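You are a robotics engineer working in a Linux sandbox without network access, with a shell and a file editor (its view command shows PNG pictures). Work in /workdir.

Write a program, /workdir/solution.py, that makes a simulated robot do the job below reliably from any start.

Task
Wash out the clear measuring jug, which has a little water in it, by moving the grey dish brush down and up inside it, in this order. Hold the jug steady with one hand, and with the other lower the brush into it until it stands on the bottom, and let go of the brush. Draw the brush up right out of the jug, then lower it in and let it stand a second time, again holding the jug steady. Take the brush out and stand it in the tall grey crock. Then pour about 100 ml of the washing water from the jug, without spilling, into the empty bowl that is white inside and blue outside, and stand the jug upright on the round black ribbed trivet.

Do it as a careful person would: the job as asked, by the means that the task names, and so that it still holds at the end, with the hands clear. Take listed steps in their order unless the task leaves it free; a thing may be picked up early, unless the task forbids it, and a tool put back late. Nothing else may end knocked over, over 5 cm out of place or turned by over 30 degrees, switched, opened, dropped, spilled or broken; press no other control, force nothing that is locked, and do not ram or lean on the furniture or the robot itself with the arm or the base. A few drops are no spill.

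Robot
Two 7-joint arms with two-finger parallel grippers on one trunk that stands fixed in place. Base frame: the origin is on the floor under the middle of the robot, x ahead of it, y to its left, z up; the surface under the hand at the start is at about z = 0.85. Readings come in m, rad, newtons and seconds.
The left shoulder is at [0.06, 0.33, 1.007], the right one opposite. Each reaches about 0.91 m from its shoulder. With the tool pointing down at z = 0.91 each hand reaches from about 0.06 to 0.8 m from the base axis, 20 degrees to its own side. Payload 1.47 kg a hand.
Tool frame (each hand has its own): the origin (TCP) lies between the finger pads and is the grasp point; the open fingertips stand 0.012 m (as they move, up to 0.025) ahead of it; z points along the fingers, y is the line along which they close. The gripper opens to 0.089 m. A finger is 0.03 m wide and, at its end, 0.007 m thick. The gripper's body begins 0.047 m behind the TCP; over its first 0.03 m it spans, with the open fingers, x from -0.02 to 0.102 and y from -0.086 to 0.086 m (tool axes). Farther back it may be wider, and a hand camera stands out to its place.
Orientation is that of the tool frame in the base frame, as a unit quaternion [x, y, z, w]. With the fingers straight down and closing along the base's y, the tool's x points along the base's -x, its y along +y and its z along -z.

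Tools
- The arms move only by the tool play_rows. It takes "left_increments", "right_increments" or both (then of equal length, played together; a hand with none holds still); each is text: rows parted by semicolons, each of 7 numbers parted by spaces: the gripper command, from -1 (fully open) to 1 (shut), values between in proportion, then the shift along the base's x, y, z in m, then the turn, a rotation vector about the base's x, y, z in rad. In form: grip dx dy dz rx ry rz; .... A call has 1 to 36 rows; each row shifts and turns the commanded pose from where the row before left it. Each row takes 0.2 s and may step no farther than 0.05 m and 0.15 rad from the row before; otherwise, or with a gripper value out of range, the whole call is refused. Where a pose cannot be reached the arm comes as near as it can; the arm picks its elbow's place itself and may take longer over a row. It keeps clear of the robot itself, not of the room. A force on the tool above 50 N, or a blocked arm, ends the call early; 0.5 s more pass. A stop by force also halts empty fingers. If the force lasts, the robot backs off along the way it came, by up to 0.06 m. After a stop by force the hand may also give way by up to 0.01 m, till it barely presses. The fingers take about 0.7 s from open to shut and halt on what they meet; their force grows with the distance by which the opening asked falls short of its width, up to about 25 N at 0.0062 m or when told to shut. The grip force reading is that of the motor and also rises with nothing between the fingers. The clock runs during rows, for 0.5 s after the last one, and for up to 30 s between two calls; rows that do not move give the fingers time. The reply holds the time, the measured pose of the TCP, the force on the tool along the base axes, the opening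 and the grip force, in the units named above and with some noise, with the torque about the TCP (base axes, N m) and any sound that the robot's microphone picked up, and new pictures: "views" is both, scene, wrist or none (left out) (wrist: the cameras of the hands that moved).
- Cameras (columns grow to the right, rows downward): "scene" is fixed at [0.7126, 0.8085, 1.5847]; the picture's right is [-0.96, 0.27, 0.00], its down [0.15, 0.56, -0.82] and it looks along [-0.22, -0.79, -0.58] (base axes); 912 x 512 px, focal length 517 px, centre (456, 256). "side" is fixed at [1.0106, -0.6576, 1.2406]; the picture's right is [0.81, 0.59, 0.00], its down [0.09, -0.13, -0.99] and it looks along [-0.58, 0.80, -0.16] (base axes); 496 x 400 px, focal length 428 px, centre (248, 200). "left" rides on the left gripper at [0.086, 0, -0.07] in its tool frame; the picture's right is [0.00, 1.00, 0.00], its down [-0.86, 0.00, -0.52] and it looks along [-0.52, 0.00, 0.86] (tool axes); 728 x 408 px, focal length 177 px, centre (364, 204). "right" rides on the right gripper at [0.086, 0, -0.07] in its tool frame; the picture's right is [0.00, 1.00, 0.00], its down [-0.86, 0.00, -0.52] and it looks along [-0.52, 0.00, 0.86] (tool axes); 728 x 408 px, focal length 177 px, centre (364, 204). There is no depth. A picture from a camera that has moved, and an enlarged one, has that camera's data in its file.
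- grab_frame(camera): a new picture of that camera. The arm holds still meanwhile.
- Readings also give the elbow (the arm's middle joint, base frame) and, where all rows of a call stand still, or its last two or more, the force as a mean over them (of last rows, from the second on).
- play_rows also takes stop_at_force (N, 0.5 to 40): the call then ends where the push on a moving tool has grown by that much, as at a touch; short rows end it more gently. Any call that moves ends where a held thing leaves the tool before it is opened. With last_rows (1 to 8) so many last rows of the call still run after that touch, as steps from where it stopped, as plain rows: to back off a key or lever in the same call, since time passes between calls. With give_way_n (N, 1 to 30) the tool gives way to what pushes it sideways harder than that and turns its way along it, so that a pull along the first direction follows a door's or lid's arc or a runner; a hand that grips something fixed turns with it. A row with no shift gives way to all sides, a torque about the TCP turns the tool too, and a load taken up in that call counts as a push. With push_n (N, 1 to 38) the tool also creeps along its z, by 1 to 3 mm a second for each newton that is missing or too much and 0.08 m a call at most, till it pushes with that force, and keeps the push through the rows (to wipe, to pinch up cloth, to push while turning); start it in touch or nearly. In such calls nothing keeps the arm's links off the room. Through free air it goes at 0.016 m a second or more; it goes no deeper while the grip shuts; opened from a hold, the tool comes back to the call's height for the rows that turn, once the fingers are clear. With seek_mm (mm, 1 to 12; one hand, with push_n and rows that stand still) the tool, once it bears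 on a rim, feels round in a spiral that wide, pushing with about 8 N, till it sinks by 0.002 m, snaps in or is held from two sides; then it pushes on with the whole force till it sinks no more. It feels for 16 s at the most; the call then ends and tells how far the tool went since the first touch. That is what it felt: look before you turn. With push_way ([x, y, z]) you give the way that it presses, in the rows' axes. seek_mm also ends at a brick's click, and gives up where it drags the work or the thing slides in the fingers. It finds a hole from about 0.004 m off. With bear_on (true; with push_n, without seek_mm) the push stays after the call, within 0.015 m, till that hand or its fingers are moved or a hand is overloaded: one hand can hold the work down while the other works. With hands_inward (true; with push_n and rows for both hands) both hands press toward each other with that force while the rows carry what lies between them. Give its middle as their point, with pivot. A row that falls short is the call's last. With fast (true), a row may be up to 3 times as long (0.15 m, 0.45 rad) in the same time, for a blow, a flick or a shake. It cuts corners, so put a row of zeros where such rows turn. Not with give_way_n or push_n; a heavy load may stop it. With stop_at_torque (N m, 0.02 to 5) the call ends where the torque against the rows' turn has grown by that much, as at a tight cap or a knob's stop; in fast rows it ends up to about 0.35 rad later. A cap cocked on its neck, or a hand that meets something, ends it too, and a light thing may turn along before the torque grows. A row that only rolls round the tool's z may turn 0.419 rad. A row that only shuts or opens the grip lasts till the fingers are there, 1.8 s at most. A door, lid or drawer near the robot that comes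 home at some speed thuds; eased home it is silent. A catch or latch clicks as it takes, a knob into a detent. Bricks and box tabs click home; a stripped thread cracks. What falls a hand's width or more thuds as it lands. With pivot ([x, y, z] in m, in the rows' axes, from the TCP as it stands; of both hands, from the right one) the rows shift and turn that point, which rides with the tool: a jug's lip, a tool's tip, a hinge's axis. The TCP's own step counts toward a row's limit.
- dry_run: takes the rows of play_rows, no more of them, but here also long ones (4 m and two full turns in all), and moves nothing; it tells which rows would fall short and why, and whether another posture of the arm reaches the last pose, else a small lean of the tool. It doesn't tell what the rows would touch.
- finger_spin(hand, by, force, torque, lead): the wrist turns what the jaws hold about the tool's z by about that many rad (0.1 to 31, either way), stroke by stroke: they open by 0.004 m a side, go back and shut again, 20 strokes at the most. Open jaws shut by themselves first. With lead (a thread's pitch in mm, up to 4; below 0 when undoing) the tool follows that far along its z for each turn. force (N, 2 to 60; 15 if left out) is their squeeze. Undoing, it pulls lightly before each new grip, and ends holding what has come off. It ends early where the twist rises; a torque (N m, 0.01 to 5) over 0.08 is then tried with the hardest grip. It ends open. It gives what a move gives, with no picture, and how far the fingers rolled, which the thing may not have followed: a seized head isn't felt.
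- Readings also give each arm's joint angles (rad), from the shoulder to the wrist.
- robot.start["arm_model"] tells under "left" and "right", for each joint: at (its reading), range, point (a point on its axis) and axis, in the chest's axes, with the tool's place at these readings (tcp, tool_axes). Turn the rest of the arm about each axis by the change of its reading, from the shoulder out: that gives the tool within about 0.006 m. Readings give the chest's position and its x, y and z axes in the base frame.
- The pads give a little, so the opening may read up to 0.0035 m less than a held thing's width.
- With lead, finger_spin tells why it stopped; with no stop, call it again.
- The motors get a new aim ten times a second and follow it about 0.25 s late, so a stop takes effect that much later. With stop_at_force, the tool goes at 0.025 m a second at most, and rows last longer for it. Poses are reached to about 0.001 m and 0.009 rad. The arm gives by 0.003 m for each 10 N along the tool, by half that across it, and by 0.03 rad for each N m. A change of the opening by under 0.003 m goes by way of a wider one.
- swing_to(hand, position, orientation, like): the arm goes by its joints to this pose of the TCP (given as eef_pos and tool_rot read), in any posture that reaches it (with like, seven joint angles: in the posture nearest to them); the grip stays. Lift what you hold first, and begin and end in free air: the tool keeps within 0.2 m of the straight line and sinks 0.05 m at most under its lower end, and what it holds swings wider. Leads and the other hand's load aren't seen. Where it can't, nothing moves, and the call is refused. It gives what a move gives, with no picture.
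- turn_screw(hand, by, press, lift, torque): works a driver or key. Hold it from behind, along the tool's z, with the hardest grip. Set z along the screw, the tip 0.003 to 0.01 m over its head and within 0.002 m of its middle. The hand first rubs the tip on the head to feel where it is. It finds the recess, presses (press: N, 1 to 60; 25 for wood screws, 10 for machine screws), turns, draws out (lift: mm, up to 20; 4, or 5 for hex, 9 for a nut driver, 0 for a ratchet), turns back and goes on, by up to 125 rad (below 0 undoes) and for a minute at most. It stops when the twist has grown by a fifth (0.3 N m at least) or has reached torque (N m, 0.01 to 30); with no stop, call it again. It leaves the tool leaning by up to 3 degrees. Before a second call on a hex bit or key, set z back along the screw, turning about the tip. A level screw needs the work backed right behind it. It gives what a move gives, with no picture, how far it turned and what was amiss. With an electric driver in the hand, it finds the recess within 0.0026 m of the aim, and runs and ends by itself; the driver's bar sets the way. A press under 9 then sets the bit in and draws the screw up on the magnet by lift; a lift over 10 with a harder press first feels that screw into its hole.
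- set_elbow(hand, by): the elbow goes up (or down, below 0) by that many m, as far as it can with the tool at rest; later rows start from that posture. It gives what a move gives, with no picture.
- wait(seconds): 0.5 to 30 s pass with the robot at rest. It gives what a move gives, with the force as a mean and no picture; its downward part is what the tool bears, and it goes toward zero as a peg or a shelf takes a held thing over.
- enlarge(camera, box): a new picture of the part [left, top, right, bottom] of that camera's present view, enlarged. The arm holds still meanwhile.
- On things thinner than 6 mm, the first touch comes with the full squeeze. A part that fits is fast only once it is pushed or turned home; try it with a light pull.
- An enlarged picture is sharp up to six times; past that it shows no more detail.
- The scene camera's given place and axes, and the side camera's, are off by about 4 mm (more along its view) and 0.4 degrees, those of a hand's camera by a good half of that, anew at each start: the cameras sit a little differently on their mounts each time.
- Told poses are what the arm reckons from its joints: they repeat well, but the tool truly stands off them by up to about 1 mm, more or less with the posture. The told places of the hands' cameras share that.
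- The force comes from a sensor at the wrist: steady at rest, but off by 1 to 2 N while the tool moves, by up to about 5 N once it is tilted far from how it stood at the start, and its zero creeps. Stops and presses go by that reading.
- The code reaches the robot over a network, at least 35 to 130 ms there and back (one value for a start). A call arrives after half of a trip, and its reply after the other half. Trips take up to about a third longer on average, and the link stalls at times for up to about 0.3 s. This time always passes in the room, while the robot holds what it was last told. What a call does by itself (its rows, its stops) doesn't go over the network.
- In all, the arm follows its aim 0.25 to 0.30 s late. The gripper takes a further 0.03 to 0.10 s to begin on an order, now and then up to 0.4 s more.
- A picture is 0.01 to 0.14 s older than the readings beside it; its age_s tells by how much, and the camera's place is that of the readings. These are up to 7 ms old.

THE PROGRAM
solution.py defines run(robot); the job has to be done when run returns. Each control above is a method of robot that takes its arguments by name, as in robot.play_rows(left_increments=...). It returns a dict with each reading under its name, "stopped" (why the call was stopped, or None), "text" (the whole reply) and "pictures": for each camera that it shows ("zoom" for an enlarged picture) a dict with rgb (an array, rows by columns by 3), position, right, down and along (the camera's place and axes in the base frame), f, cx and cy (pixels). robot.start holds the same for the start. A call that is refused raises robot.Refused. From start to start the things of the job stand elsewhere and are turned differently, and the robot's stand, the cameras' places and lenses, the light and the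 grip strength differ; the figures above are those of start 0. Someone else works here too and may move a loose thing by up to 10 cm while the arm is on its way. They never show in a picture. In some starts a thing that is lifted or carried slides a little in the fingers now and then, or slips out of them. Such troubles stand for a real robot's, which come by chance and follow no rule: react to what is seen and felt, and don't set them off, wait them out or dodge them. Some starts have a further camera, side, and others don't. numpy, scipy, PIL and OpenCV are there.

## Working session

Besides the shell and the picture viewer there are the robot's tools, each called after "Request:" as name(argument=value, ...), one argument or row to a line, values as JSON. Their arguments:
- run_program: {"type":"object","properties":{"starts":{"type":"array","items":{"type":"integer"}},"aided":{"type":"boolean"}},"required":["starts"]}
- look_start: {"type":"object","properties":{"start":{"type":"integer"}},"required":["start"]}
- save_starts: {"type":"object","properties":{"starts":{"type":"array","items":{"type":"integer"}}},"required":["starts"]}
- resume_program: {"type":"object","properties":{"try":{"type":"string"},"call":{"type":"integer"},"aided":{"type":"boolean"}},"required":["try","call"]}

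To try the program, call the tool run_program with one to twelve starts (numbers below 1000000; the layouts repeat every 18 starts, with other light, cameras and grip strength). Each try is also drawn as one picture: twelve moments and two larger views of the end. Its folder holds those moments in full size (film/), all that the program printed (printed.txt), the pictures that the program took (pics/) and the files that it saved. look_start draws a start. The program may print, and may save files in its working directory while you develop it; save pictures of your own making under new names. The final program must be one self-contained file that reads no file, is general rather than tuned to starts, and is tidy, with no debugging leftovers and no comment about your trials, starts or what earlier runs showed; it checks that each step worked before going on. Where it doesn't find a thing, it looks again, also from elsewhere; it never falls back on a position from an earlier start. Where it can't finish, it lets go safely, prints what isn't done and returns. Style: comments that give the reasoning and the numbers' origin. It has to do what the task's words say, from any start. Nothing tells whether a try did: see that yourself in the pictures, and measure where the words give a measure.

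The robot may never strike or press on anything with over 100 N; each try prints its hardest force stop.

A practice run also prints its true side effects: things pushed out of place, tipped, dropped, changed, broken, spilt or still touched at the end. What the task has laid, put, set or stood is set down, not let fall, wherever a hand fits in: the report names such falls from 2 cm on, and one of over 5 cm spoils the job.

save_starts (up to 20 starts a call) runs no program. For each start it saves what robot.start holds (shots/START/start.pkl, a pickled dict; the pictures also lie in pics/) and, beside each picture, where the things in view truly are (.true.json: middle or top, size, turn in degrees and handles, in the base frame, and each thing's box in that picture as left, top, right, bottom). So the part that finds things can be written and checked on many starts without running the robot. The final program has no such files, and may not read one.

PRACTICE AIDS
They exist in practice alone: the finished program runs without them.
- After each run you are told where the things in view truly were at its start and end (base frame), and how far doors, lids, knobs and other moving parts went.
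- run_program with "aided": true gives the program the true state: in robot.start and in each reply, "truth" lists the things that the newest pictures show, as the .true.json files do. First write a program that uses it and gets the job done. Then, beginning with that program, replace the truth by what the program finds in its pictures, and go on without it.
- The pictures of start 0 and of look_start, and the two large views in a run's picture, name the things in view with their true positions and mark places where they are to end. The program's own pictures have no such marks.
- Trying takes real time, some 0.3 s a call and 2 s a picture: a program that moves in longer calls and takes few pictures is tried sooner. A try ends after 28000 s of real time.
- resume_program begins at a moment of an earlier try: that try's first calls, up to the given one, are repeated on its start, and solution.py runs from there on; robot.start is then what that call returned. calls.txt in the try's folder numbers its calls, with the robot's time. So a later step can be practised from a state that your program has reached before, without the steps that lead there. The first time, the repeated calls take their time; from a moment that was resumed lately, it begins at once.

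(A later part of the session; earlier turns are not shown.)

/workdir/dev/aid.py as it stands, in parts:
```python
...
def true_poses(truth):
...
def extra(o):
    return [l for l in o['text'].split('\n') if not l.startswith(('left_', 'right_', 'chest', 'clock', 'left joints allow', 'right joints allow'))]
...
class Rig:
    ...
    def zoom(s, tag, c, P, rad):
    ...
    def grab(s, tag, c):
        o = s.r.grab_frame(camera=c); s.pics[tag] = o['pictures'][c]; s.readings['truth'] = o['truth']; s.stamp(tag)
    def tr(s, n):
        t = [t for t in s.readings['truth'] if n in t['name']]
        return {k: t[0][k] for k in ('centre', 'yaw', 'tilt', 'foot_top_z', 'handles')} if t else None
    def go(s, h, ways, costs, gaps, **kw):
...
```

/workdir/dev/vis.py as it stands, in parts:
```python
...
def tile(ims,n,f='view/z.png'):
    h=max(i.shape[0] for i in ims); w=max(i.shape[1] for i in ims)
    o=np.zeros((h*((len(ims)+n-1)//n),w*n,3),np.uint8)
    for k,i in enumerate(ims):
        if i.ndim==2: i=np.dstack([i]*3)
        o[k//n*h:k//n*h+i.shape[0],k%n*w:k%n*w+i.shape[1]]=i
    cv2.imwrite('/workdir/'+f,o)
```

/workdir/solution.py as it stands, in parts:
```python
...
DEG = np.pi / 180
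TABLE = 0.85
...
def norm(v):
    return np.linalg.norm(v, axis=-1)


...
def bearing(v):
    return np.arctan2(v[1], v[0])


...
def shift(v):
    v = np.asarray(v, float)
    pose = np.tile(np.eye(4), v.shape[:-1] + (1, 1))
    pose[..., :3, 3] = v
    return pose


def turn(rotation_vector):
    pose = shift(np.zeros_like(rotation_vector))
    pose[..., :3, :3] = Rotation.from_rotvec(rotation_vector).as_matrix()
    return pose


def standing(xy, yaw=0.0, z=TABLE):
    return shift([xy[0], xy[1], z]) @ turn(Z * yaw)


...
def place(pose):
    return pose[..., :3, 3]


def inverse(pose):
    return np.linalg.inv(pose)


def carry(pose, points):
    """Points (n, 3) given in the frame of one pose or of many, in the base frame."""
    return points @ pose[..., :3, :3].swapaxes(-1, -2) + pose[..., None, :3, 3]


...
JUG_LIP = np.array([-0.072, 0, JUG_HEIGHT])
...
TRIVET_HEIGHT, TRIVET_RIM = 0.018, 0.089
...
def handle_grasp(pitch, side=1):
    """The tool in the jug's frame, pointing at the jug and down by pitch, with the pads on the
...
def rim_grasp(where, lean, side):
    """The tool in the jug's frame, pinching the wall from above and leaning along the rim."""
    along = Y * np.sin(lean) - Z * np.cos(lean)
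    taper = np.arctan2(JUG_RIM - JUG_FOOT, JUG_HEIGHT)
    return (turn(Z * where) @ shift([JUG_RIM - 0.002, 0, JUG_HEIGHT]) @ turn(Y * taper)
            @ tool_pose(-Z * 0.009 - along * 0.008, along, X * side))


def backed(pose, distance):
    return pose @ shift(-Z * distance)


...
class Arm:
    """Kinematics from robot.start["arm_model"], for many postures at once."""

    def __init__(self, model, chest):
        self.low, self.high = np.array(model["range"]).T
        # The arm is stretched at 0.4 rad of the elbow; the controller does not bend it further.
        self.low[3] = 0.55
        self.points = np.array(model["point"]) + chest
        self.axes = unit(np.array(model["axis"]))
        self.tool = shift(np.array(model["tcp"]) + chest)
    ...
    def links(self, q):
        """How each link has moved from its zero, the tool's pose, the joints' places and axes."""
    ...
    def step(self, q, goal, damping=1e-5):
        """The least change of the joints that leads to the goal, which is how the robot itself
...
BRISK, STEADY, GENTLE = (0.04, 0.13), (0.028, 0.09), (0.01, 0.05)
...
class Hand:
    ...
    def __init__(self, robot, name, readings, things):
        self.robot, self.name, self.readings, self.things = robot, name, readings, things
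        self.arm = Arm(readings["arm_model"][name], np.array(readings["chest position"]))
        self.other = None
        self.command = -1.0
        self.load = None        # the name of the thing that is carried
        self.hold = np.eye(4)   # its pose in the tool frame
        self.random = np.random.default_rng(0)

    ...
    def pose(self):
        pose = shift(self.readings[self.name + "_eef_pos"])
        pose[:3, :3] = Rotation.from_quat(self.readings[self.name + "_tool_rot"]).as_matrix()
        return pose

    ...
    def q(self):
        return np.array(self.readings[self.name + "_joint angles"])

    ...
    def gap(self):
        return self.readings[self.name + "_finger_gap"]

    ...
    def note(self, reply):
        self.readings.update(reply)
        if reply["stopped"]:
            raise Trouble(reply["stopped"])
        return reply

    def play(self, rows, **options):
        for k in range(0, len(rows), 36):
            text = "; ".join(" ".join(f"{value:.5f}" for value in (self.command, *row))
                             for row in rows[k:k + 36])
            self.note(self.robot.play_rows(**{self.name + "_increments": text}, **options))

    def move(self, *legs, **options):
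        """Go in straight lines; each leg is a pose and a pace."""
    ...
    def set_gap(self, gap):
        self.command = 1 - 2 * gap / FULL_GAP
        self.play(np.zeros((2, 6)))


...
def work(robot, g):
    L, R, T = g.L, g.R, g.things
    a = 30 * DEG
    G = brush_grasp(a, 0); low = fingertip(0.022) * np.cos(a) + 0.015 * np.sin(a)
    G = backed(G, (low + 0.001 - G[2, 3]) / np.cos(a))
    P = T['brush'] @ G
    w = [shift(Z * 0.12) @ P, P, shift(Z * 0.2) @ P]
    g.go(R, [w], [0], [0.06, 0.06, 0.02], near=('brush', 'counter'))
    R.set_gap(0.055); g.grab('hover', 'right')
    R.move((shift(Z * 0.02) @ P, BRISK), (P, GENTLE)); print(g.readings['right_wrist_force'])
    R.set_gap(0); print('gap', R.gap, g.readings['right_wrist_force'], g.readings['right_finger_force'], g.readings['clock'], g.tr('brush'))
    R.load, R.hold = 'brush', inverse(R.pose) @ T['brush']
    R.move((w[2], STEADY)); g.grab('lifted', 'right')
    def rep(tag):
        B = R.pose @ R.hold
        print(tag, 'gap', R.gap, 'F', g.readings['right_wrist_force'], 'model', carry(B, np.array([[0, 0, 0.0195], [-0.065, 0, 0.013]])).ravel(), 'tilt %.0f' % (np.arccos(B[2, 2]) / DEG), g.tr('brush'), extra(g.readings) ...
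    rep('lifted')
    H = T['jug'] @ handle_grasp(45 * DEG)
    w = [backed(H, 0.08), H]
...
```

```bash
cd /workdir; head -c 6000 runs/004*/printed.txt
```

```text
NO PLAN
[0.0, 0.2, -0.2]
gap 0.0245 [-0.1, 0.3, -0.2] 21.4 6.9 {'centre': [0.367, -0.14, 0.87], 'yaw': -79.0, 'tilt': 0, 'foot_top_z': [0.85, 0.889], 'handles': [[0.353, -0.076, 0.863]]}
lifted gap 0.0245 F [0.1, 0.4, -0.9] model [ 0.365 -0.138  1.069  0.351 -0.074  1.062] tilt 0 {'centre': [0.366, -0.139, 1.067], 'yaw': -78.0, 'tilt': 2, 'foot_top_z': [1.043, 1.09], 'handles': [[0.352, -0.075, 1.062]]} []
plan left (np.int64(0), array([ 0.658, -0.273, -0.741,  2.295,  0.698,  1.062, -1.807]), np.float64(1.0131176625626004)) cpu 0.3 got [ 0.635 -0.269 -0.723  2.295  0.702  1.066 -1.81 ] 9.1 12.2
gap 0.022 [0.3, -0.1, -0.6] 22.3 {'centre': [0.515, 0.103, 0.922], 'yaw': 101.0, 'tilt': 0, 'foot_top_z': [0.85, 0.995], 'handles': [[0.499, 0.182, 0.93]]}
plan right (np.int64(23), array([ 0.789,  0.239,  0.414,  1.298, -1.193,  1.484,  1.466]), np.float64(0.8446481733070332)) cpu 0.6 got [ 0.836  0.23   0.353  1.307 -1.178  1.466  1.463] 16.2 20.9
ROLL 180 az 345
above gap 0.0245 F [1.8, -0.3, -1.3] model [0.512 0.09  1.167 0.515 0.09  1.233] tilt 94 {'centre': [0.52, 0.087, 1.166], 'yaw': -14.0, 'tilt': 99, 'foot_top_z': [1.04, 1.293], 'handles': [[0.517, 0.089, 1.231]]} []
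down gap 0.0245 F [1.4, -0.4, 2.0] model [0.542 0.082 0.971 0.579 0.072 1.024] tilt 60 {'centre': [0.542, 0.081, 0.969], 'yaw': 165.0, 'tilt': 61, 'foot_top_z': [0.85, 1.088], 'handles': [[0.578, 0.072, 1.023]]} []
open gap 0.0889 F [0.7, -0.1, -0.2] model [0.542 0.082 0.969 0.579 0.072 1.022] tilt 60 {'centre': [0.543, 0.08, 0.968], 'yaw': 164.0, 'tilt': 59, 'foot_top_z': [0.851, 1.086], 'handles': [[0.581, 0.071, 1.021]]} []
rest {'centre': [0.543, 0.081, 0.968], 'yaw': 164.0, 'tilt': 59, 'foot_top_z': [0.851, 1.086], 'handles': [[0.581, 0.071, 1.021]]}
regrasp gap 0.0248 F [1.1, -0.3, -0.4] model [0.543 0.082 0.968 0.579 0.072 1.022] tilt 61 {'centre': [0.542, 0.081, 0.968], 'yaw': 165.0, 'tilt': 59, 'foot_top_z': [0.851, 1.086], 'handles': [[0.58, 0.072, 1.021]]} []
out gap 0.0248 F [1.9, 0.0, -1.5] model [0.512 0.09  1.168 0.515 0.089 1.233] tilt 93 {'centre': [0.511, 0.089, 1.167], 'yaw': 6.0, 'tilt': 91, 'foot_top_z': [1.042, 1.293], 'handles': [[0.516, 0.088, 1.232]]} []
plan right (np.int64(11), array([-0.641,  1.116,  2.029,  1.705, -0.972,  0.809, -0.058]), np.float64(0.9086903846958756)) cpu 0.5 got [-0.658  1.084  2.012  1.71  -0.932  0.784 -0.077] 38.4 43.9
ROLL 90 az 165
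above gap 0.0248 F [1.7, -0.8, -0.6] model [0.516 0.083 1.168 0.517 0.085 1.234] tilt 93 {'centre': [0.517, 0.082, 1.168], 'yaw': 82.0, 'tilt': 92, 'foot_top_z': [1.042, 1.293], 'handles': [[0.518, 0.087, 1.233]]} []
down gap 0.0248 F [3.0, -0.8, 0.3] model [0.49  0.091 0.967 0.46  0.101 1.024] tilt 93 {'centre': [0.49, 0.09, 0.967], 'yaw': -11.0, 'tilt': 91, 'foot_top_z': [0.845, 1.089], 'handles': [[0.461, 0.103, 1.024]]} []
open gap 0.0889 F [2.1, -1.0, 0.1] model [0.489 0.091 0.967 0.46  0.101 1.024] tilt 93 {'centre': [0.489, 0.087, 0.962], 'yaw': -2.0, 'tilt': 112, 'foot_top_z': [0.838, 1.087], 'handles': [[0.461, 0.093, 1.021]]} []
rest {'centre': [0.489, 0.087, 0.962], 'yaw': -2.0, 'tilt': 112, 'foot_top_z': [0.838, 1.087], 'handles': [[0.461, 0.093, 1.021]]}
regrasp gap 0.0203 F [2.3, -0.4, 3.0] model [0.488 0.091 0.968 0.459 0.101 1.025] tilt 93 {'centre': [0.487, 0.09, 0.962], 'yaw': -2.0, 'tilt': 117, 'foot_top_z': [0.84, 1.084], 'handles': [[0.458, 0.095, 1.021]]} []
out gap 0.0203 F [1.6, -0.8, -0.2] model [0.517 0.082 1.168 0.517 0.085 1.233] tilt 93 {'centre': [0.514, 0.081, 1.163], 'yaw': 45.0, 'tilt': 97, 'foot_top_z': [1.036, 1.291], 'handles': [[0.514, 0.079, 1.229]]} []
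plan right (np.int64(19), array([-0.685,  0.463,  1.949,  1.724, -1.456,  1.104,  1.278]), np.float64(0.7297611785190512)) cpu 0.7 got [-0.696  0.445  1.946  1.721 -1.435  1.087  1.272] 64.1 68.0
ROLL -90 az 285
above gap 0.0203 F [2.2, -0.7, -1.3] model [0.512 0.087 1.168 0.515 0.088 1.233] tilt 93 {'centre': [0.509, 0.089, 1.163], 'yaw': -12.0, 'tilt': 96, 'foot_top_z': [1.036, 1.291], 'handles': [[0.507, 0.088, 1.229]]} []
down gap 0.0203 F [2.4, -2.1, 5.4] model [0.521 0.061 0.973 0.531 0.03  1.029] tilt 94 {'centre': [0.518, 0.065, 0.97], 'yaw': 89.0, 'tilt': 74, 'foot_top_z': [0.844, 1.095], 'handles': [[0.524, 0.032, 1.026]]} []
open gap 0.0886 F [2.1, -1.0, -0.3] model [0.522 0.061 0.973 0.531 0.03  1.029] tilt 94 {'centre': [0.518, 0.054, 0.959], 'yaw': 99.0, 'tilt': 108, 'foot_top_z': [0.836, 1.081], 'handles': [[0.528, 0.023, 1.016]]} []
rest {'centre': [0.518, 0.054, 0.959], 'yaw': 99.0, 'tilt': 108, 'foot_top_z': [0.836, 1.081], 'handles': [[0.528, 0.023, 1.016]]}
regrasp gap 0.0245 F [2.7, -2.0, 0.5] model [0.52  0.06  0.968 0.53  0.03  1.025] tilt 93 {'centre': [0.517, 0.057, 0.961], 'yaw': 99.0, 'tilt': 107, 'foot_top_z': [0.837, 1.085], 'handles': [[0.526, 0.03, 1.019]]} []
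out gap 0.0234 F [2.6, -0.4, -1.4] model [0.511 0.087 1.168 0.514 0.087 1.234] tilt 93 {'centre': [0.509, 0.083, 1.163], 'yaw': 59.0, 'tilt': 94, 'foot_top_z': [1.037, 1.29], 'handles': [[0.511, 0.084, 1.229]]} []
plan right (np.int64(12), array([-0.287,  0.444,  1.701,  1.558, -1.531,  1.442,  1.428]), np.float64(0.603571546082752)) cpu 0.3 got [-0.307  0.391  1.667  1.562 -1.478  1.391  1.429] 89.0 90.6
ROLL 0 az 180
above gap 0.0234 F [2.0, -0.5, -1.2] model [0.512 0.088 1.168 0.514 0.088 1.233] tilt 93 {'centre': [0.509, 0.086, 1.163], 'yaw': 41.0, 'tilt': 94, 'foot_top_z': [1.037, 1.289], 'handles': [[0.51, 0.087, 1.228]]} []
Traceback (most recent call last):
  File "solution.py", line 611, in run
    try: work(robot, g)
         ~~~~^^^^^^^^^^
  File "solution.py", line 646, in work
    R.move((w[1], STEADY), (w[2], GENTLE)); rep('down')
    ~~~~~~^^^^^^^^^^^^^^^^^^^^^^^^^^^^^^^^
  File "solution.py", line 557, in move
    raise Trouble(f"the {self.n
```

```bash
cd /workdir
tail -3 runs/004*/calls.txt; python3 - <<'EOF'
import sys; sys.path.insert(0,'/workdir/dev')
from vis import *
P=pickle.load(open('runs/004_start9/e.pkl','rb'))
ims=[cv2.resize(P[k]['rgb'][:,:,::-1],(728,408)) for k in ('hover','lifted','jughover','jugheld','above180','rest180','scene180')]
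ims.append(cv2.resize(cv2.imread(sorted(glob.glob('runs/004_start9/film/*'))[-1]),(728,408)))
tile(ims,2)
EOF
```

```text
58 90.6 s swing_to
59 90.6 s grab_frame
60 94.6 s play_rows
```

View /workdir/view/z.png

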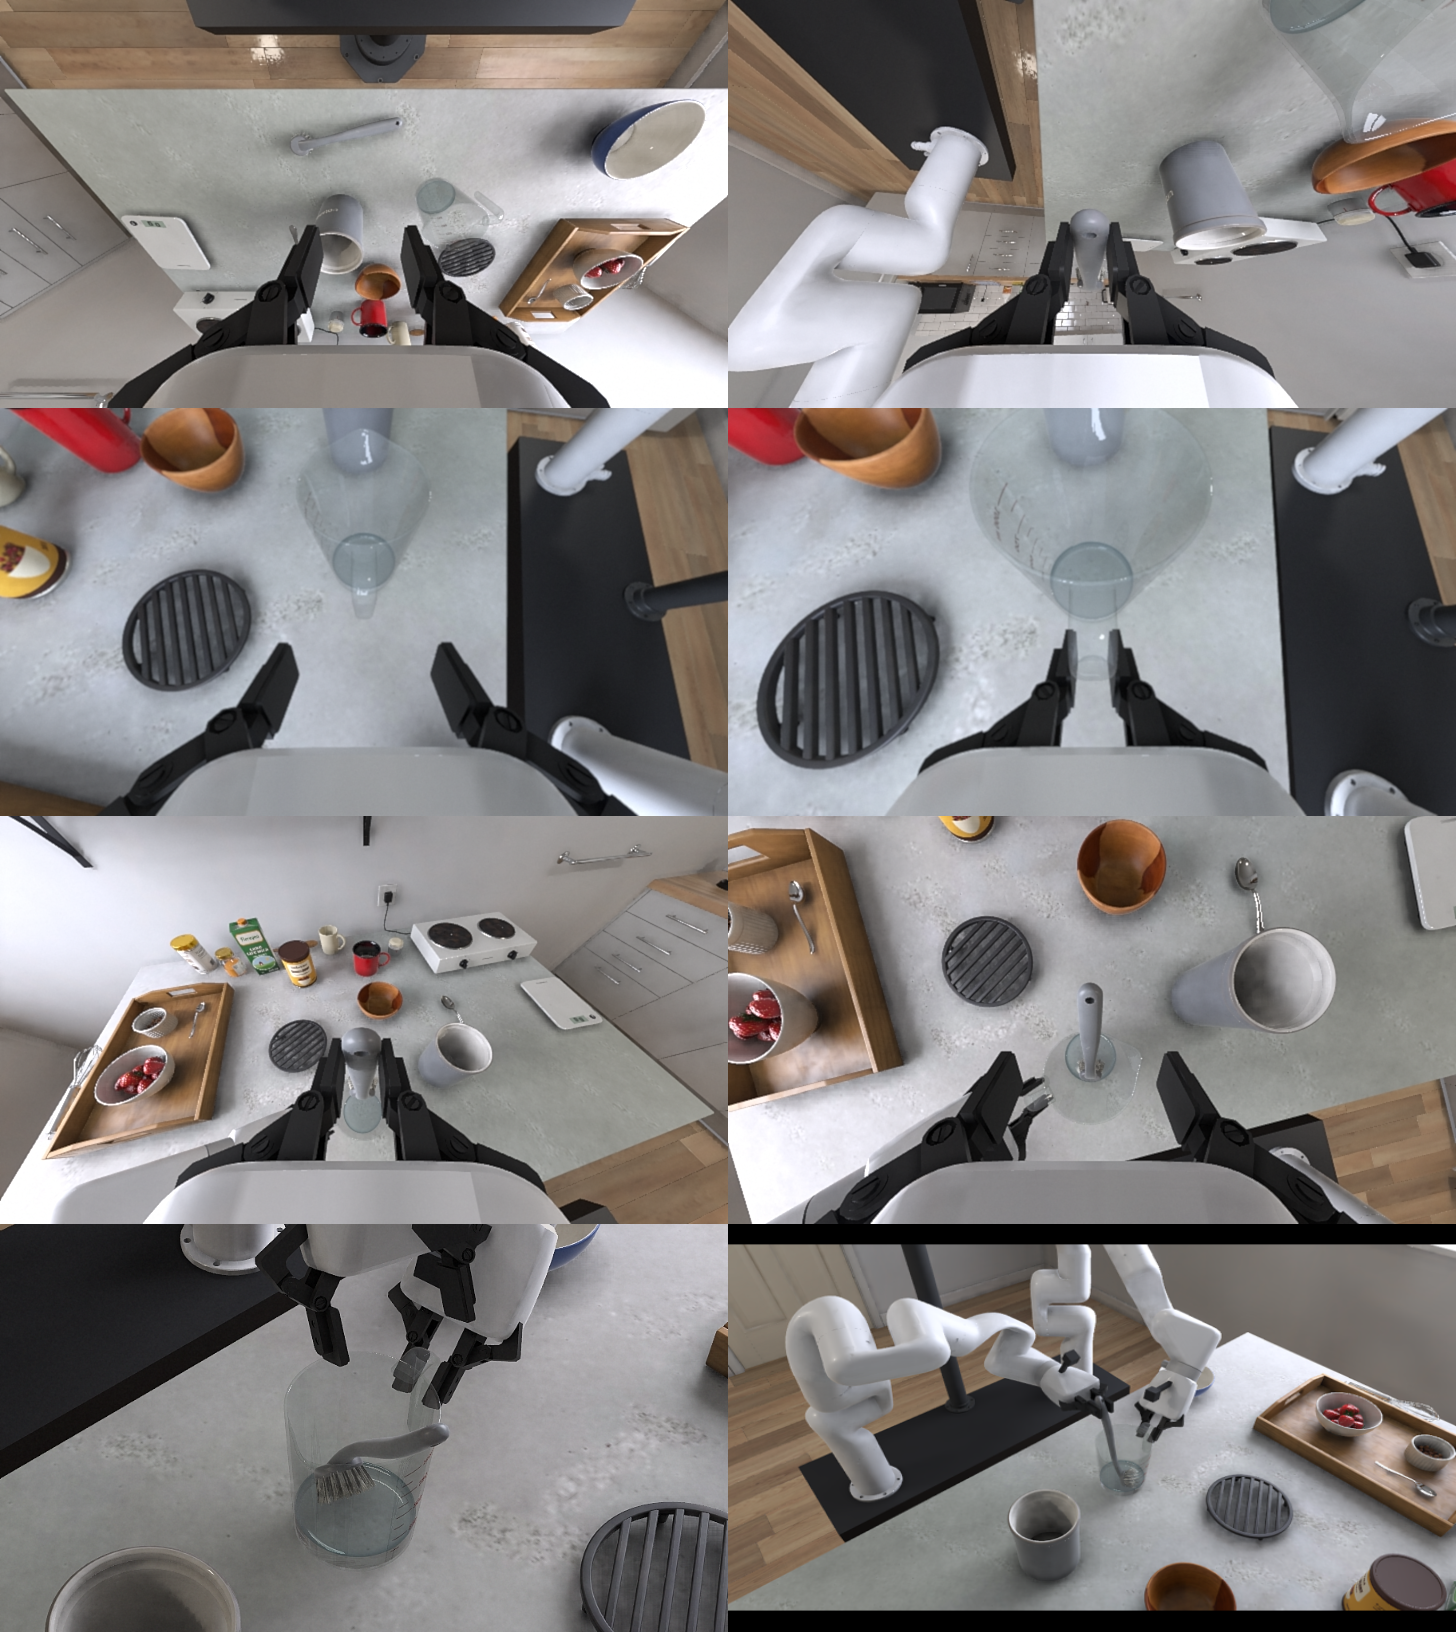

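```bash
cd /workdir && cat > dev/fake.py <<'EOF'
# kinematic stand-in for the robot, for checking plans offline
import pickle, numpy as np
from scipy.spatial.transform import Rotation
class Fake:
    class Refused(Exception): pass
    def __init__(s, ns, start):
        s.ns = ns; s.start = start; s.arms = {h: ns['Arm'](start['arm_model'][h], np.array(start['chest position'])) for h in ('left', 'right')}
        s.q = {h: np.array(start[h + '_joint angles']) for h in s.arms}; s.gap = {h: 0.089 for h in s.arms}; s.t = 0; s.calls = 0
        s.closed = lambda h: 0.022 if h == 'left' else 0.0245
    def reply(s):
        s.calls += 1
        o = dict(stopped=None, text='', clock=s.t)
        for h, a in s.arms.items():
            T = a.links(s.q[h])[1]
            o.update({h + '_eef_pos': T[:3, 3].tolist(), h + '_tool_rot': Rotation.from_matrix(T[:3, :3]).as_quat().tolist(), h + '_joint angles': s.q[h].tolist(), h + '_finger_gap': s.gap[h], h + '_finger_force': 20, h + '_wrist_force': [0, 0, 0], h + '_mean force': [0, 0, 0], h + '_wrist_torque': [0, 0, 0]})
        return o
    def play_rows(s, **kw):
        for h, a in s.arms.items():
            if h + '_increments' not in kw: continue
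            T = a.links(s.q[h])[1]; rows = kw[h + '_increments'].split(';'); assert len(rows) <= 36
            for r in rows:
                r = np.array(r.split(), float); assert np.linalg.norm(r[1:4]) <= 0.05 and np.linalg.norm(r[4:]) <= 0.15 and abs(r[0]) <= 1
                p = T[:3, 3] + r[1:4]; T = s.ns['turn'](r[4:]) @ T; T[:3, 3] = p
                for i in range(3): s.q[h] = np.clip(s.q[h] + a.step(s.q[h], T)[0], a.low - 0.02, a.high)
                s.gap[h] = (1 - r[0]) / 2 * 0.089 if r[0] < 0.99 else s.closed(h); s.t += 0.2
        s.t += 0.6
        return s.reply()
    def swing_to(s, hand, position, orientation, like):
        s.t += 0.8 + np.abs(np.array(like) - s.q[hand]).max() * 1.3; s.q[hand] = np.array(like); return s.reply()
    def wait(s, seconds): s.t += seconds + 0.6; return s.reply()
    def grab_frame(s, camera): return dict(pictures={camera: {}}, truth=s.start.get('truth'))
    def enlarge(s, camera, box): return dict(pictures={'zoom': {}})
def load_start(n):
    import json, glob
    d = pickle.load(open(f'/workdir/shots/{n}/start.pkl', 'rb')); T = {}
    for f in glob.glob(f'/workdir/shots/{n}/pics/*.true.json'):
        for t in json.load(open(f))['things']: T[t['name']] = t
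    d['truth'] = list(T.values()); return d
if __name__ == '__main__':
    import sys, os
    ns = {}; exec(open('/workdir/solution.py').read(), ns); os.chdir('/tmp')
    for n in sys.argv[1:]:
        f = Fake(ns, load_start(int(n))); ns['run'](f); print('time', f.t, f.calls)
EOF
cat > dev/e3.py <<'EOF'
def run(robot):
    g = Rig(robot)
    try: work(robot, g)
    except Exception: print(g.readings['text']); raise
    finally: pickle.dump(g.pics, open('e.pkl', 'wb'))
def work(robot, g):
    L, R, T = g.L, g.R, g.things
    def weigh(tag, t=2):
        o = L.note(robot.wait(seconds=t)); J = L.pose @ L.hold
        print(tag, o['clock'], o['left_mean force'], o['right_mean force'][2], o['left_wrist_torque'], 'tilt %.2f' % (np.arccos(J[2, 2]) / DEG), L.gap, extra(o))
    def rep(tag):
        J = L.pose @ L.hold; print('   ', tag, 'model', carry(J, np.array([[0.0145, 0, 0.0725]]))[0], g.tr('jug'))
    J0 = T['jug']; rim = abs(bearing(J0[:3, 0])) > 2.5
    R.move((shift([0, -0.2, 0]) @ R.pose, BRISK))
    if rim:
        for lean in (45, 0):
            ways = []
            for where in np.arange(50, 311, 20) * DEG:
                for sl in (-1, 1):
                    for side in (-1, 1):
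                        if abs(where - np.pi) < 0.6: continue
                        G = rim_grasp(where, sl * lean * DEG, side); H = J0 @ G
                        ways.append([shift(Z * 0.07) @ H, H, shift(Z * 0.03) @ H])
            k = g.go(L, ways, [0] * len(ways), [0.04, 0.04, 0], near=('jug',)); w = ways[k]
            L.set_gap(0.04); g.grab(f'rimhover{lean}', 'left'); L.move((w[1], GENTLE)); L.set_gap(0); L.hold = inverse(L.pose) @ J0
            print('rim gap', L.gap, g.readings['left_finger_force'], g.readings['left_wrist_force']); g.grab(f'rimheld{lean}', 'left'); rep('held')
            L.move((w[2], GENTLE)); weigh('rim lifted', 3); rep('lifted')
            L.move((w[1], GENTLE)); L.set_gap(0.04); L.move((w[0], STEADY)); rep('after')
            J0 = T['jug'] = true_poses(g.readings['truth'])['jug']
    pitch = 30 if rim else 45
    G = handle_grasp(pitch * DEG); H = J0 @ G
    def pour(az, tilt):
        z = np.interp(tilt, [0, 60, 80], [0.26, 0.13, 0.1])
        return standing(place(T['bowl']), az) @ shift([0.015, 0, z]) @ turn(Y * -tilt * DEG) @ shift(-JUG_LIP) @ G
    ways = []; azs = []
    for az in np.arange(0, 360, 20) * DEG:
        for ta in (150, 180, 210):
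            E = standing(place(T['trivet']), ta * DEG, TABLE + TRIVET_HEIGHT + 0.001) @ G
            ways.append([backed(H, 0.07), H, shift(Z * 0.11) @ H, pour(az, 0), pour(az, 60), pour(az, 95), pour(az, 60), pour(az, 0), shift(Z * 0.09) @ E, E]); azs.append(az)
    k = g.go(L, ways, [0] * len(ways), [0.089, 0.089] + [0.02] * 8, near=('jug',)); w = ways[k]; az = azs[k]
    weigh('empty'); L.move((H, GENTLE)); L.set_gap(0); L.hold = inverse(L.pose) @ J0; print('finger force', g.readings['left_finger_force']); g.grab('held', 'left'); g.zoom('water', 'left', place(J0) + Z * 0.02, 0.06)
    L.move((w[2], STEADY)); weigh('lifted'); rep('lifted')
    L.move((w[3], STEADY)); weigh('over'); g.grab('over', 'left'); g.zoom('bowl0', 'scene', place(T['bowl']) + Z * 0.06, 0.12)
    tilts = [60, 68, 72, 75, 78, 80, 82, 85, 95]
    for t in tilts:
        L.move((pour(az, t), STEADY if t == 60 else (0.01, 0.02))); weigh(f'tilt {t}', 1); weigh(f'tilt {t}'); rep('')
        if t in (75, 80, 95): g.zoom(f'bowl{t}', 'scene', place(T['bowl']) + Z * 0.06, 0.12)
        if t in (60, 80): g.grab(f'left{t}', 'left')
    for t in (82, 78, 72, 60):
        L.move((pour(az, t), STEADY)); weigh(f'back {t}')
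    L.move((w[3], STEADY)); weigh('over'); g.grab('over2', 'left')
    L.move((w[8], STEADY)); g.grab('trivet', 'left'); L.move((shift(Z * 0.02) @ w[9], STEADY))
    try: L.move((shift(-Z * 0.008) @ w[9], (0.003, 0.05)), stop_at_force=2.5)
    except Trouble as e: print(e)
    weigh('down', 1); rep('down')
    L.set_gap(0.089); L.move((backed(L.pose, 0.07), STEADY)); rep('end'); weigh('end')
EOF
cat src/[0-3]*.py dev/aid.py dev/e3.py > solution.py; python3 dev/fake.py 8 9 | grep -E "plan|PLAN|time|Error|Trouble"
```

```text
plan left (np.int64(18), array([ 0.934,  0.146, -0.418,  1.817, -0.804,  1.009, -1.683]), np.float64(0.6065676183383557)) cpu 0.4 got [ 0.934  0.146 -0.418  1.817 -0.804  1.009 -1.683] 1.6 3.6843534435003296
plan left (np.int64(1), array([ 0.849,  0.126, -0.521,  1.64 , -0.001,  1.359, -0.487]), np.float64(0.29428895228782914)) cpu 0.6 got [ 0.849  0.126 -0.521  1.64  -0.001  1.359 -0.487] 16.084353443500323 19.23846372008713
plan left (np.int64(45), array([ 0.295, -0.669, -0.133,  2.819, -2.146,  0.119,  2.112]), np.float64(2.4871441461777613)) cpu 1.6 got [ 0.295 -0.669 -0.133  2.819 -2.146  0.119  2.112] 31.638463720087124 37.47373276234366
time 144.47373276234322 74
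plan left (np.int64(18), array([ 1.404, -0.981, -1.272,  2.346, -0.256,  0.852, -1.081]), np.float64(1.2902431762493225)) cpu 2.2 got [ 1.404 -0.981 -1.272  2.346 -0.256  0.852 -1.081] 1.6 4.1686942587038285
time 107.56869425870396 53
```

Request:
run_program(
  starts=[8,9],
  aided=true,
)

```text
start 8: the program ran to its end; ended at 146 s after 88 calls; force stops 0; side effects: none; picture: runs/005_start8/film.png
truly, at the start (base frame, m): measuring jug middle [0.578, 0.199, 0.922], turned 173.0 degrees; dish brush middle [0.384, 0.025, 0.87], turned -94.0 degrees; utensil crock middle [0.611, -0.139, 0.93], turned -109.0 degrees; cereal bowl middle [0.367, 0.532, 0.884], turned 52.0 degrees; trivet top [0.82, 0.28, 0.868], turned -1.0 degrees
truly, at the end (base frame, m): measuring jug middle [0.807, 0.287, 0.94], turned 150.0 degrees; dish brush middle [0.384, 0.025, 0.87], turned -94.0 degrees; utensil crock middle [0.611, -0.139, 0.93], turned -109.0 degrees; cereal bowl middle [0.367, 0.532, 0.884], turned 52.0 degrees; trivet top [0.82, 0.28, 0.868], turned -1.0 degrees; trivet middle [0.82, 0.28, 0.859], turned -1.0 degrees; strawberry middle [0.74, 0.596, 0.891], turned 153.0 degrees; strawberry middle [0.754, 0.599, 0.912], turned 106.0 degrees; strawberry middle [0.713, 0.622, 0.889], turned -154.0 degrees; cereal bowl middle [0.74, 0.63, 0.893], turned -90.0 degrees; strawberry middle [0.77, 0.622, 0.891], turned 12.0 degrees; strawberry middle [0.732, 0.649, 0.909], turned -66.0 degrees; strawberry middle [0.717, 0.654, 0.888], turned -86.0 degrees; strawberry middle [0.76, 0.661, 0.889], turned -78.0 degrees; wooden tray middle [0.825, 0.626, 0.881], turned 0.0 degrees; strawberry middle [0.732, 0.675, 0.896], turned -30.0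 degrees
0.15 [-0.05, 0.01, 0.0] tilt 78.33 0.0216 []
     model [0.315 0.442 1.023] {'centre': [0.315, 0.441, 1.022], 'yaw': -122.0, 'tilt': 78, 'foot_top_z': [0.923, 1.122], 'handles': [[0.31, 0.434, 1.103]]}
tilt 80 89.8 [-0.08, 0.59, -2.6] 0.33 [-0.09, -0.01, 0.02] tilt 80.07 0.0216 []
tilt 80 92.3 [-0.12, 0.6, -2.55] 0.3 [-0.05, 0.01, 0.0] tilt 80.07 0.0216 []
     model [0.315 0.445 1.023] {'centre': [0.315, 0.444, 1.023], 'yaw': -119.0, 'tilt': 80, 'foot_top_z': [0.925, 1.121], 'handles': [[0.312, 0.438, 1.103]]}
tilt 82 95.2 [-0.21, 0.56, -2.55] 0.52 [-0.1, -0.02, 0.02] tilt 82.48 0.0216 []
tilt 82 97.8 [-0.17, 0.57, -2.53] 0.44 [-0.09, -0.04, 0.03] tilt 82.48 0.0216 []
     model [0.317 0.447 1.026] {'centre': [0.318, 0.446, 1.026], 'yaw': -120.0, 'tilt': 83, 'foot_top_z': [0.93, 1.121], 'handles': [[0.316, 0.443, 1.106]]}
tilt 85 100.6 [-0.17, 0.68, -2.44] 0.12 [-0.08, -0.02, 0.03] tilt 85.00 0.0216 []
tilt 85 103.2 [-0.24, 0.67, -2.39] 0.12 [-0.1, -0.02, 0.03] tilt 85.06 0.0216 []
     model [0.319 0.45  1.03 ] {'centre': [0.319, 0.45, 1.029], 'yaw': -123.0, 'tilt': 85, 'foot_top_z': [0.937, 1.122], 'handles': [[0.319, 0.45, 1.11]]}
tilt 95 107.2 [-0.29, 1.11, -2.55] 0.37 [-0.13, -0.02, 0.05] tilt 94.89 0.0216 []
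tilt 95 109.8 [-0.3, 1.09, -2.54] 0.38 [-0.13, -0.02, 0.05] tilt 94.89 0.0216 []
     model [0.326 0.463 1.042] {'centre': [0.326, 0.463, 1.042], 'yaw': 62.0, 'tilt': 95, 'foot_top_z': [0.949, 1.135], 'handles': [[0.333, 0.475, 1.121]]}
back 82 113.8 [-0.13, 0.78, -2.32] 0.3 [-0.11, -0.02, 0.03] tilt 82.51 0.0216 []
back 78 117.2 [-0.1, 0.46, -2.18] 0.03 [-0.06, 0.0, -0.01] tilt 77.95 0.0216 []
back 72 121.0 [-0.08, 0.43, -2.09] 0.3 [-0.06, -0.02, 0.0] tilt 72.25 0.0216 []
back 60 124.8 [0.11, 0.09, -1.8] 0.25 [-0.04, 0.0, 0.0] tilt 60.16 0.0216 []
over 130.4 [0.76, -0.3, -1.49] 0.05 [-0.13, 0.16, 0.11] tilt 0.07 0.0216 []
stopped in row 10 (left hand): the force on the tool changed by as much as was asked; the commanded pose now lies on the row's line, as far along as the tool got
down 140.3 [-0.17, 1.81, 0.73] 0.17 [-0.05, -0.01, -0.21] tilt 0.27 0.0216 []
    down model [0.807 0.288 0.941] {'centre': [0.807, 0.287, 0.941], 'yaw': 150.0, 'tilt': 0, 'foot_top_z': [0.868, 1.014], 'handles': [[0.738, 0.327, 0.948]]}
    end model [0.755 0.319 0.975] {'centre': [0.807, 0.287, 0.94], 'yaw': 150.0, 'tilt': 0, 'foot_top_z': [0.868, 1.013], 'handles': [[0.738, 0.327, 0.948]]}
end 145.9 [-0.31, 1.74, 0.43] 0.09 [-0.09, 0.05, -0.19] tilt 0.20 0.0888 []

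start 9: the program ran to its end; ended at 111 s after 64 calls; force stops 0; side effects: measuring jug tipped; bowl broken; spilled 119 ml or g; something was spilt; picture: runs/005_start9/film.png
truly, at the start (base frame, m): measuring jug middle [0.515, 0.103, 0.922], turned 101.0 degrees; dish brush middle [0.366, -0.139, 0.87], turned -78.0 degrees; utensil crock middle [0.575, -0.159, 0.93], turned -58.0 degrees; cereal bowl middle [0.373, 0.457, 0.884], turned -20.0 degrees; trivet top [0.751, 0.239, 0.868], turned 121.0 degrees
truly, at the end (base frame, m): measuring jug middle [0.628, 0.202, 0.912], turned 39.0 degrees; dish brush middle [0.366, -0.139, 0.87], turned -78.0 degrees; utensil crock middle [0.575, -0.159, 0.93], turned -58.0 degrees; cereal bowl middle [7.766, -25.904, -60.027], turned -170.0 degrees; trivet top [0.751, 0.239, 0.868], turned 121.0 degrees; trivet middle [0.751, 0.239, 0.859], turned 121.0 degrees; strawberry middle [0.74, 0.596, 0.891], turned 153.0 degrees; strawberry middle [0.754, 0.599, 0.912], turned 106.0 degrees; strawberry middle [0.713, 0.622, 0.889], turned -154.0 degrees; cereal bowl middle [0.74, 0.63, 0.893], turned -90.0 degrees; strawberry middle [0.743, 0.626, 0.882], turned 139.0 degrees; strawberry middle [0.732, 0.649, 0.909], turned -66.0 degrees; strawberry middle [0.77, 0.622, 0.891], turned 12.0 degrees; strawberry middle [0.717, 0.654, 0.888], turned -86.0 degrees; strawberry middle [0.76, 0.661, 0.889], turned -78.0 degrees; strawberry middle [0.732, 0.675, 0.896], turned -30.0 degrees
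p_z': [0.923, 1.147], 'handles': [[0.312, 0.562, 1.101]]}
tilt 78 51.0 [-0.36, 0.17, -1.42] 0.0 [-0.11, -0.1, -0.03] tilt 78.06 0.022 []
tilt 78 53.6 [-0.36, 0.15, -1.37] 0.15 [-0.14, -0.11, -0.02] tilt 78.06 0.022 []
     model [0.32  0.547 1.023] {'centre': [0.29, 0.599, 1.039], 'yaw': -59.0, 'tilt': 123, 'foot_top_z': [0.927, 1.152], 'handles': [[0.316, 0.555, 1.102]]}
tilt 80 56.1 [-0.47, 0.21, -1.39] -0.03 [-0.16, -0.1, -0.02] tilt 79.70 0.022 []
tilt 80 58.7 [-0.45, 0.32, -1.37] 0.0 [-0.16, -0.13, -0.03] tilt 79.70 0.022 []
     model [0.321 0.544 1.022] {'centre': [0.292, 0.595, 1.04], 'yaw': -59.0, 'tilt': 125, 'foot_top_z': [0.927, 1.154], 'handles': [[0.319, 0.551, 1.102]]}
tilt 82 61.4 [-0.38, 0.13, -1.4] 0.24 [-0.14, -0.13, -0.04] tilt 82.32 0.022 []
tilt 82 64.0 [-0.4, 0.16, -1.42] 0.17 [-0.12, -0.11, -0.04] tilt 82.32 0.022 []
     model [0.322 0.543 1.025] {'centre': [0.293, 0.593, 1.046], 'yaw': -59.0, 'tilt': 128, 'foot_top_z': [0.933, 1.16], 'handles': [[0.321, 0.546, 1.105]]}
tilt 85 66.7 [-0.36, 0.15, -1.3] 0.12 [-0.14, -0.11, -0.03] tilt 84.85 0.022 []
tilt 85 69.3 [-0.4, 0.14, -1.4] 0.09 [-0.18, -0.13, -0.03] tilt 84.85 0.022 []
     model [0.326 0.539 1.03 ] {'centre': [0.297, 0.588, 1.053], 'yaw': -60.0, 'tilt': 130, 'foot_top_z': [0.94, 1.166], 'handles': [[0.326, 0.539, 1.11]]}
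tilt 95 73.4 [-0.5, 0.41, -1.39] 0.02 [-0.19, -0.13, -0.03] tilt 94.98 0.022 []
tilt 95 75.9 [-0.46, 0.41, -1.38] 0.0 [-0.2, -0.12, -0.02] tilt 94.98 0.022 []
     model [0.332 0.525 1.042] {'centre': [0.306, 0.57, 1.075], 'yaw': -59.0, 'tilt': 140, 'foot_top_z': [0.964, 1.187], 'handles': [[0.34, 0.513, 1.121]]}
back 82 79.8 [-0.42, 0.2, -1.38] 0.18 [-0.14, -0.13, -0.04] tilt 82.16 0.022 []
back 78 83.1 [-0.33, 0.27, -1.44] 0.11 [-0.14, -0.07, 0.0] tilt 77.87 0.022 []
back 72 86.7 [-0.2, -0.09, -1.35] 0.33 [-0.08, -0.06, 0.0] tilt 72.00 0.022 []
back 60 90.5 [-0.09, -0.03, -1.58] 0.23 [-0.03, -0.05, -0.01] tilt 59.98 0.022 []
over 96.0 [0.52, 0.09, -1.92] -0.05 [0.03, 0.09, -0.08] tilt 0.24 0.022 []
down 105.9 [0.51, 0.25, -1.39] 0.1 [0.09, 0.0, -0.05] tilt 0.48 0.0143 []
    down model [0.738 0.247 0.931] {'centre': [0.633, 0.226, 0.924], 'yaw': 63.0, 'tilt': 80, 'foot_top_z': [0.819, 1.03], 'handles': [[0.671, 0.286, 0.963]]}
    end model [0.695 0.272 0.98 ] {'centre': [0.629, 0.203, 0.912], 'yaw': 39.0, 'tilt': 86, 'foot_top_z': [0.81, 1.014], 'handles': [[0.686, 0.241, 0.956]]}
end 111.2 [0.62, 0.15, -0.1] 0.24 [-0.02, 0.1, -0.07] tilt 0.43 0.0889 []
```

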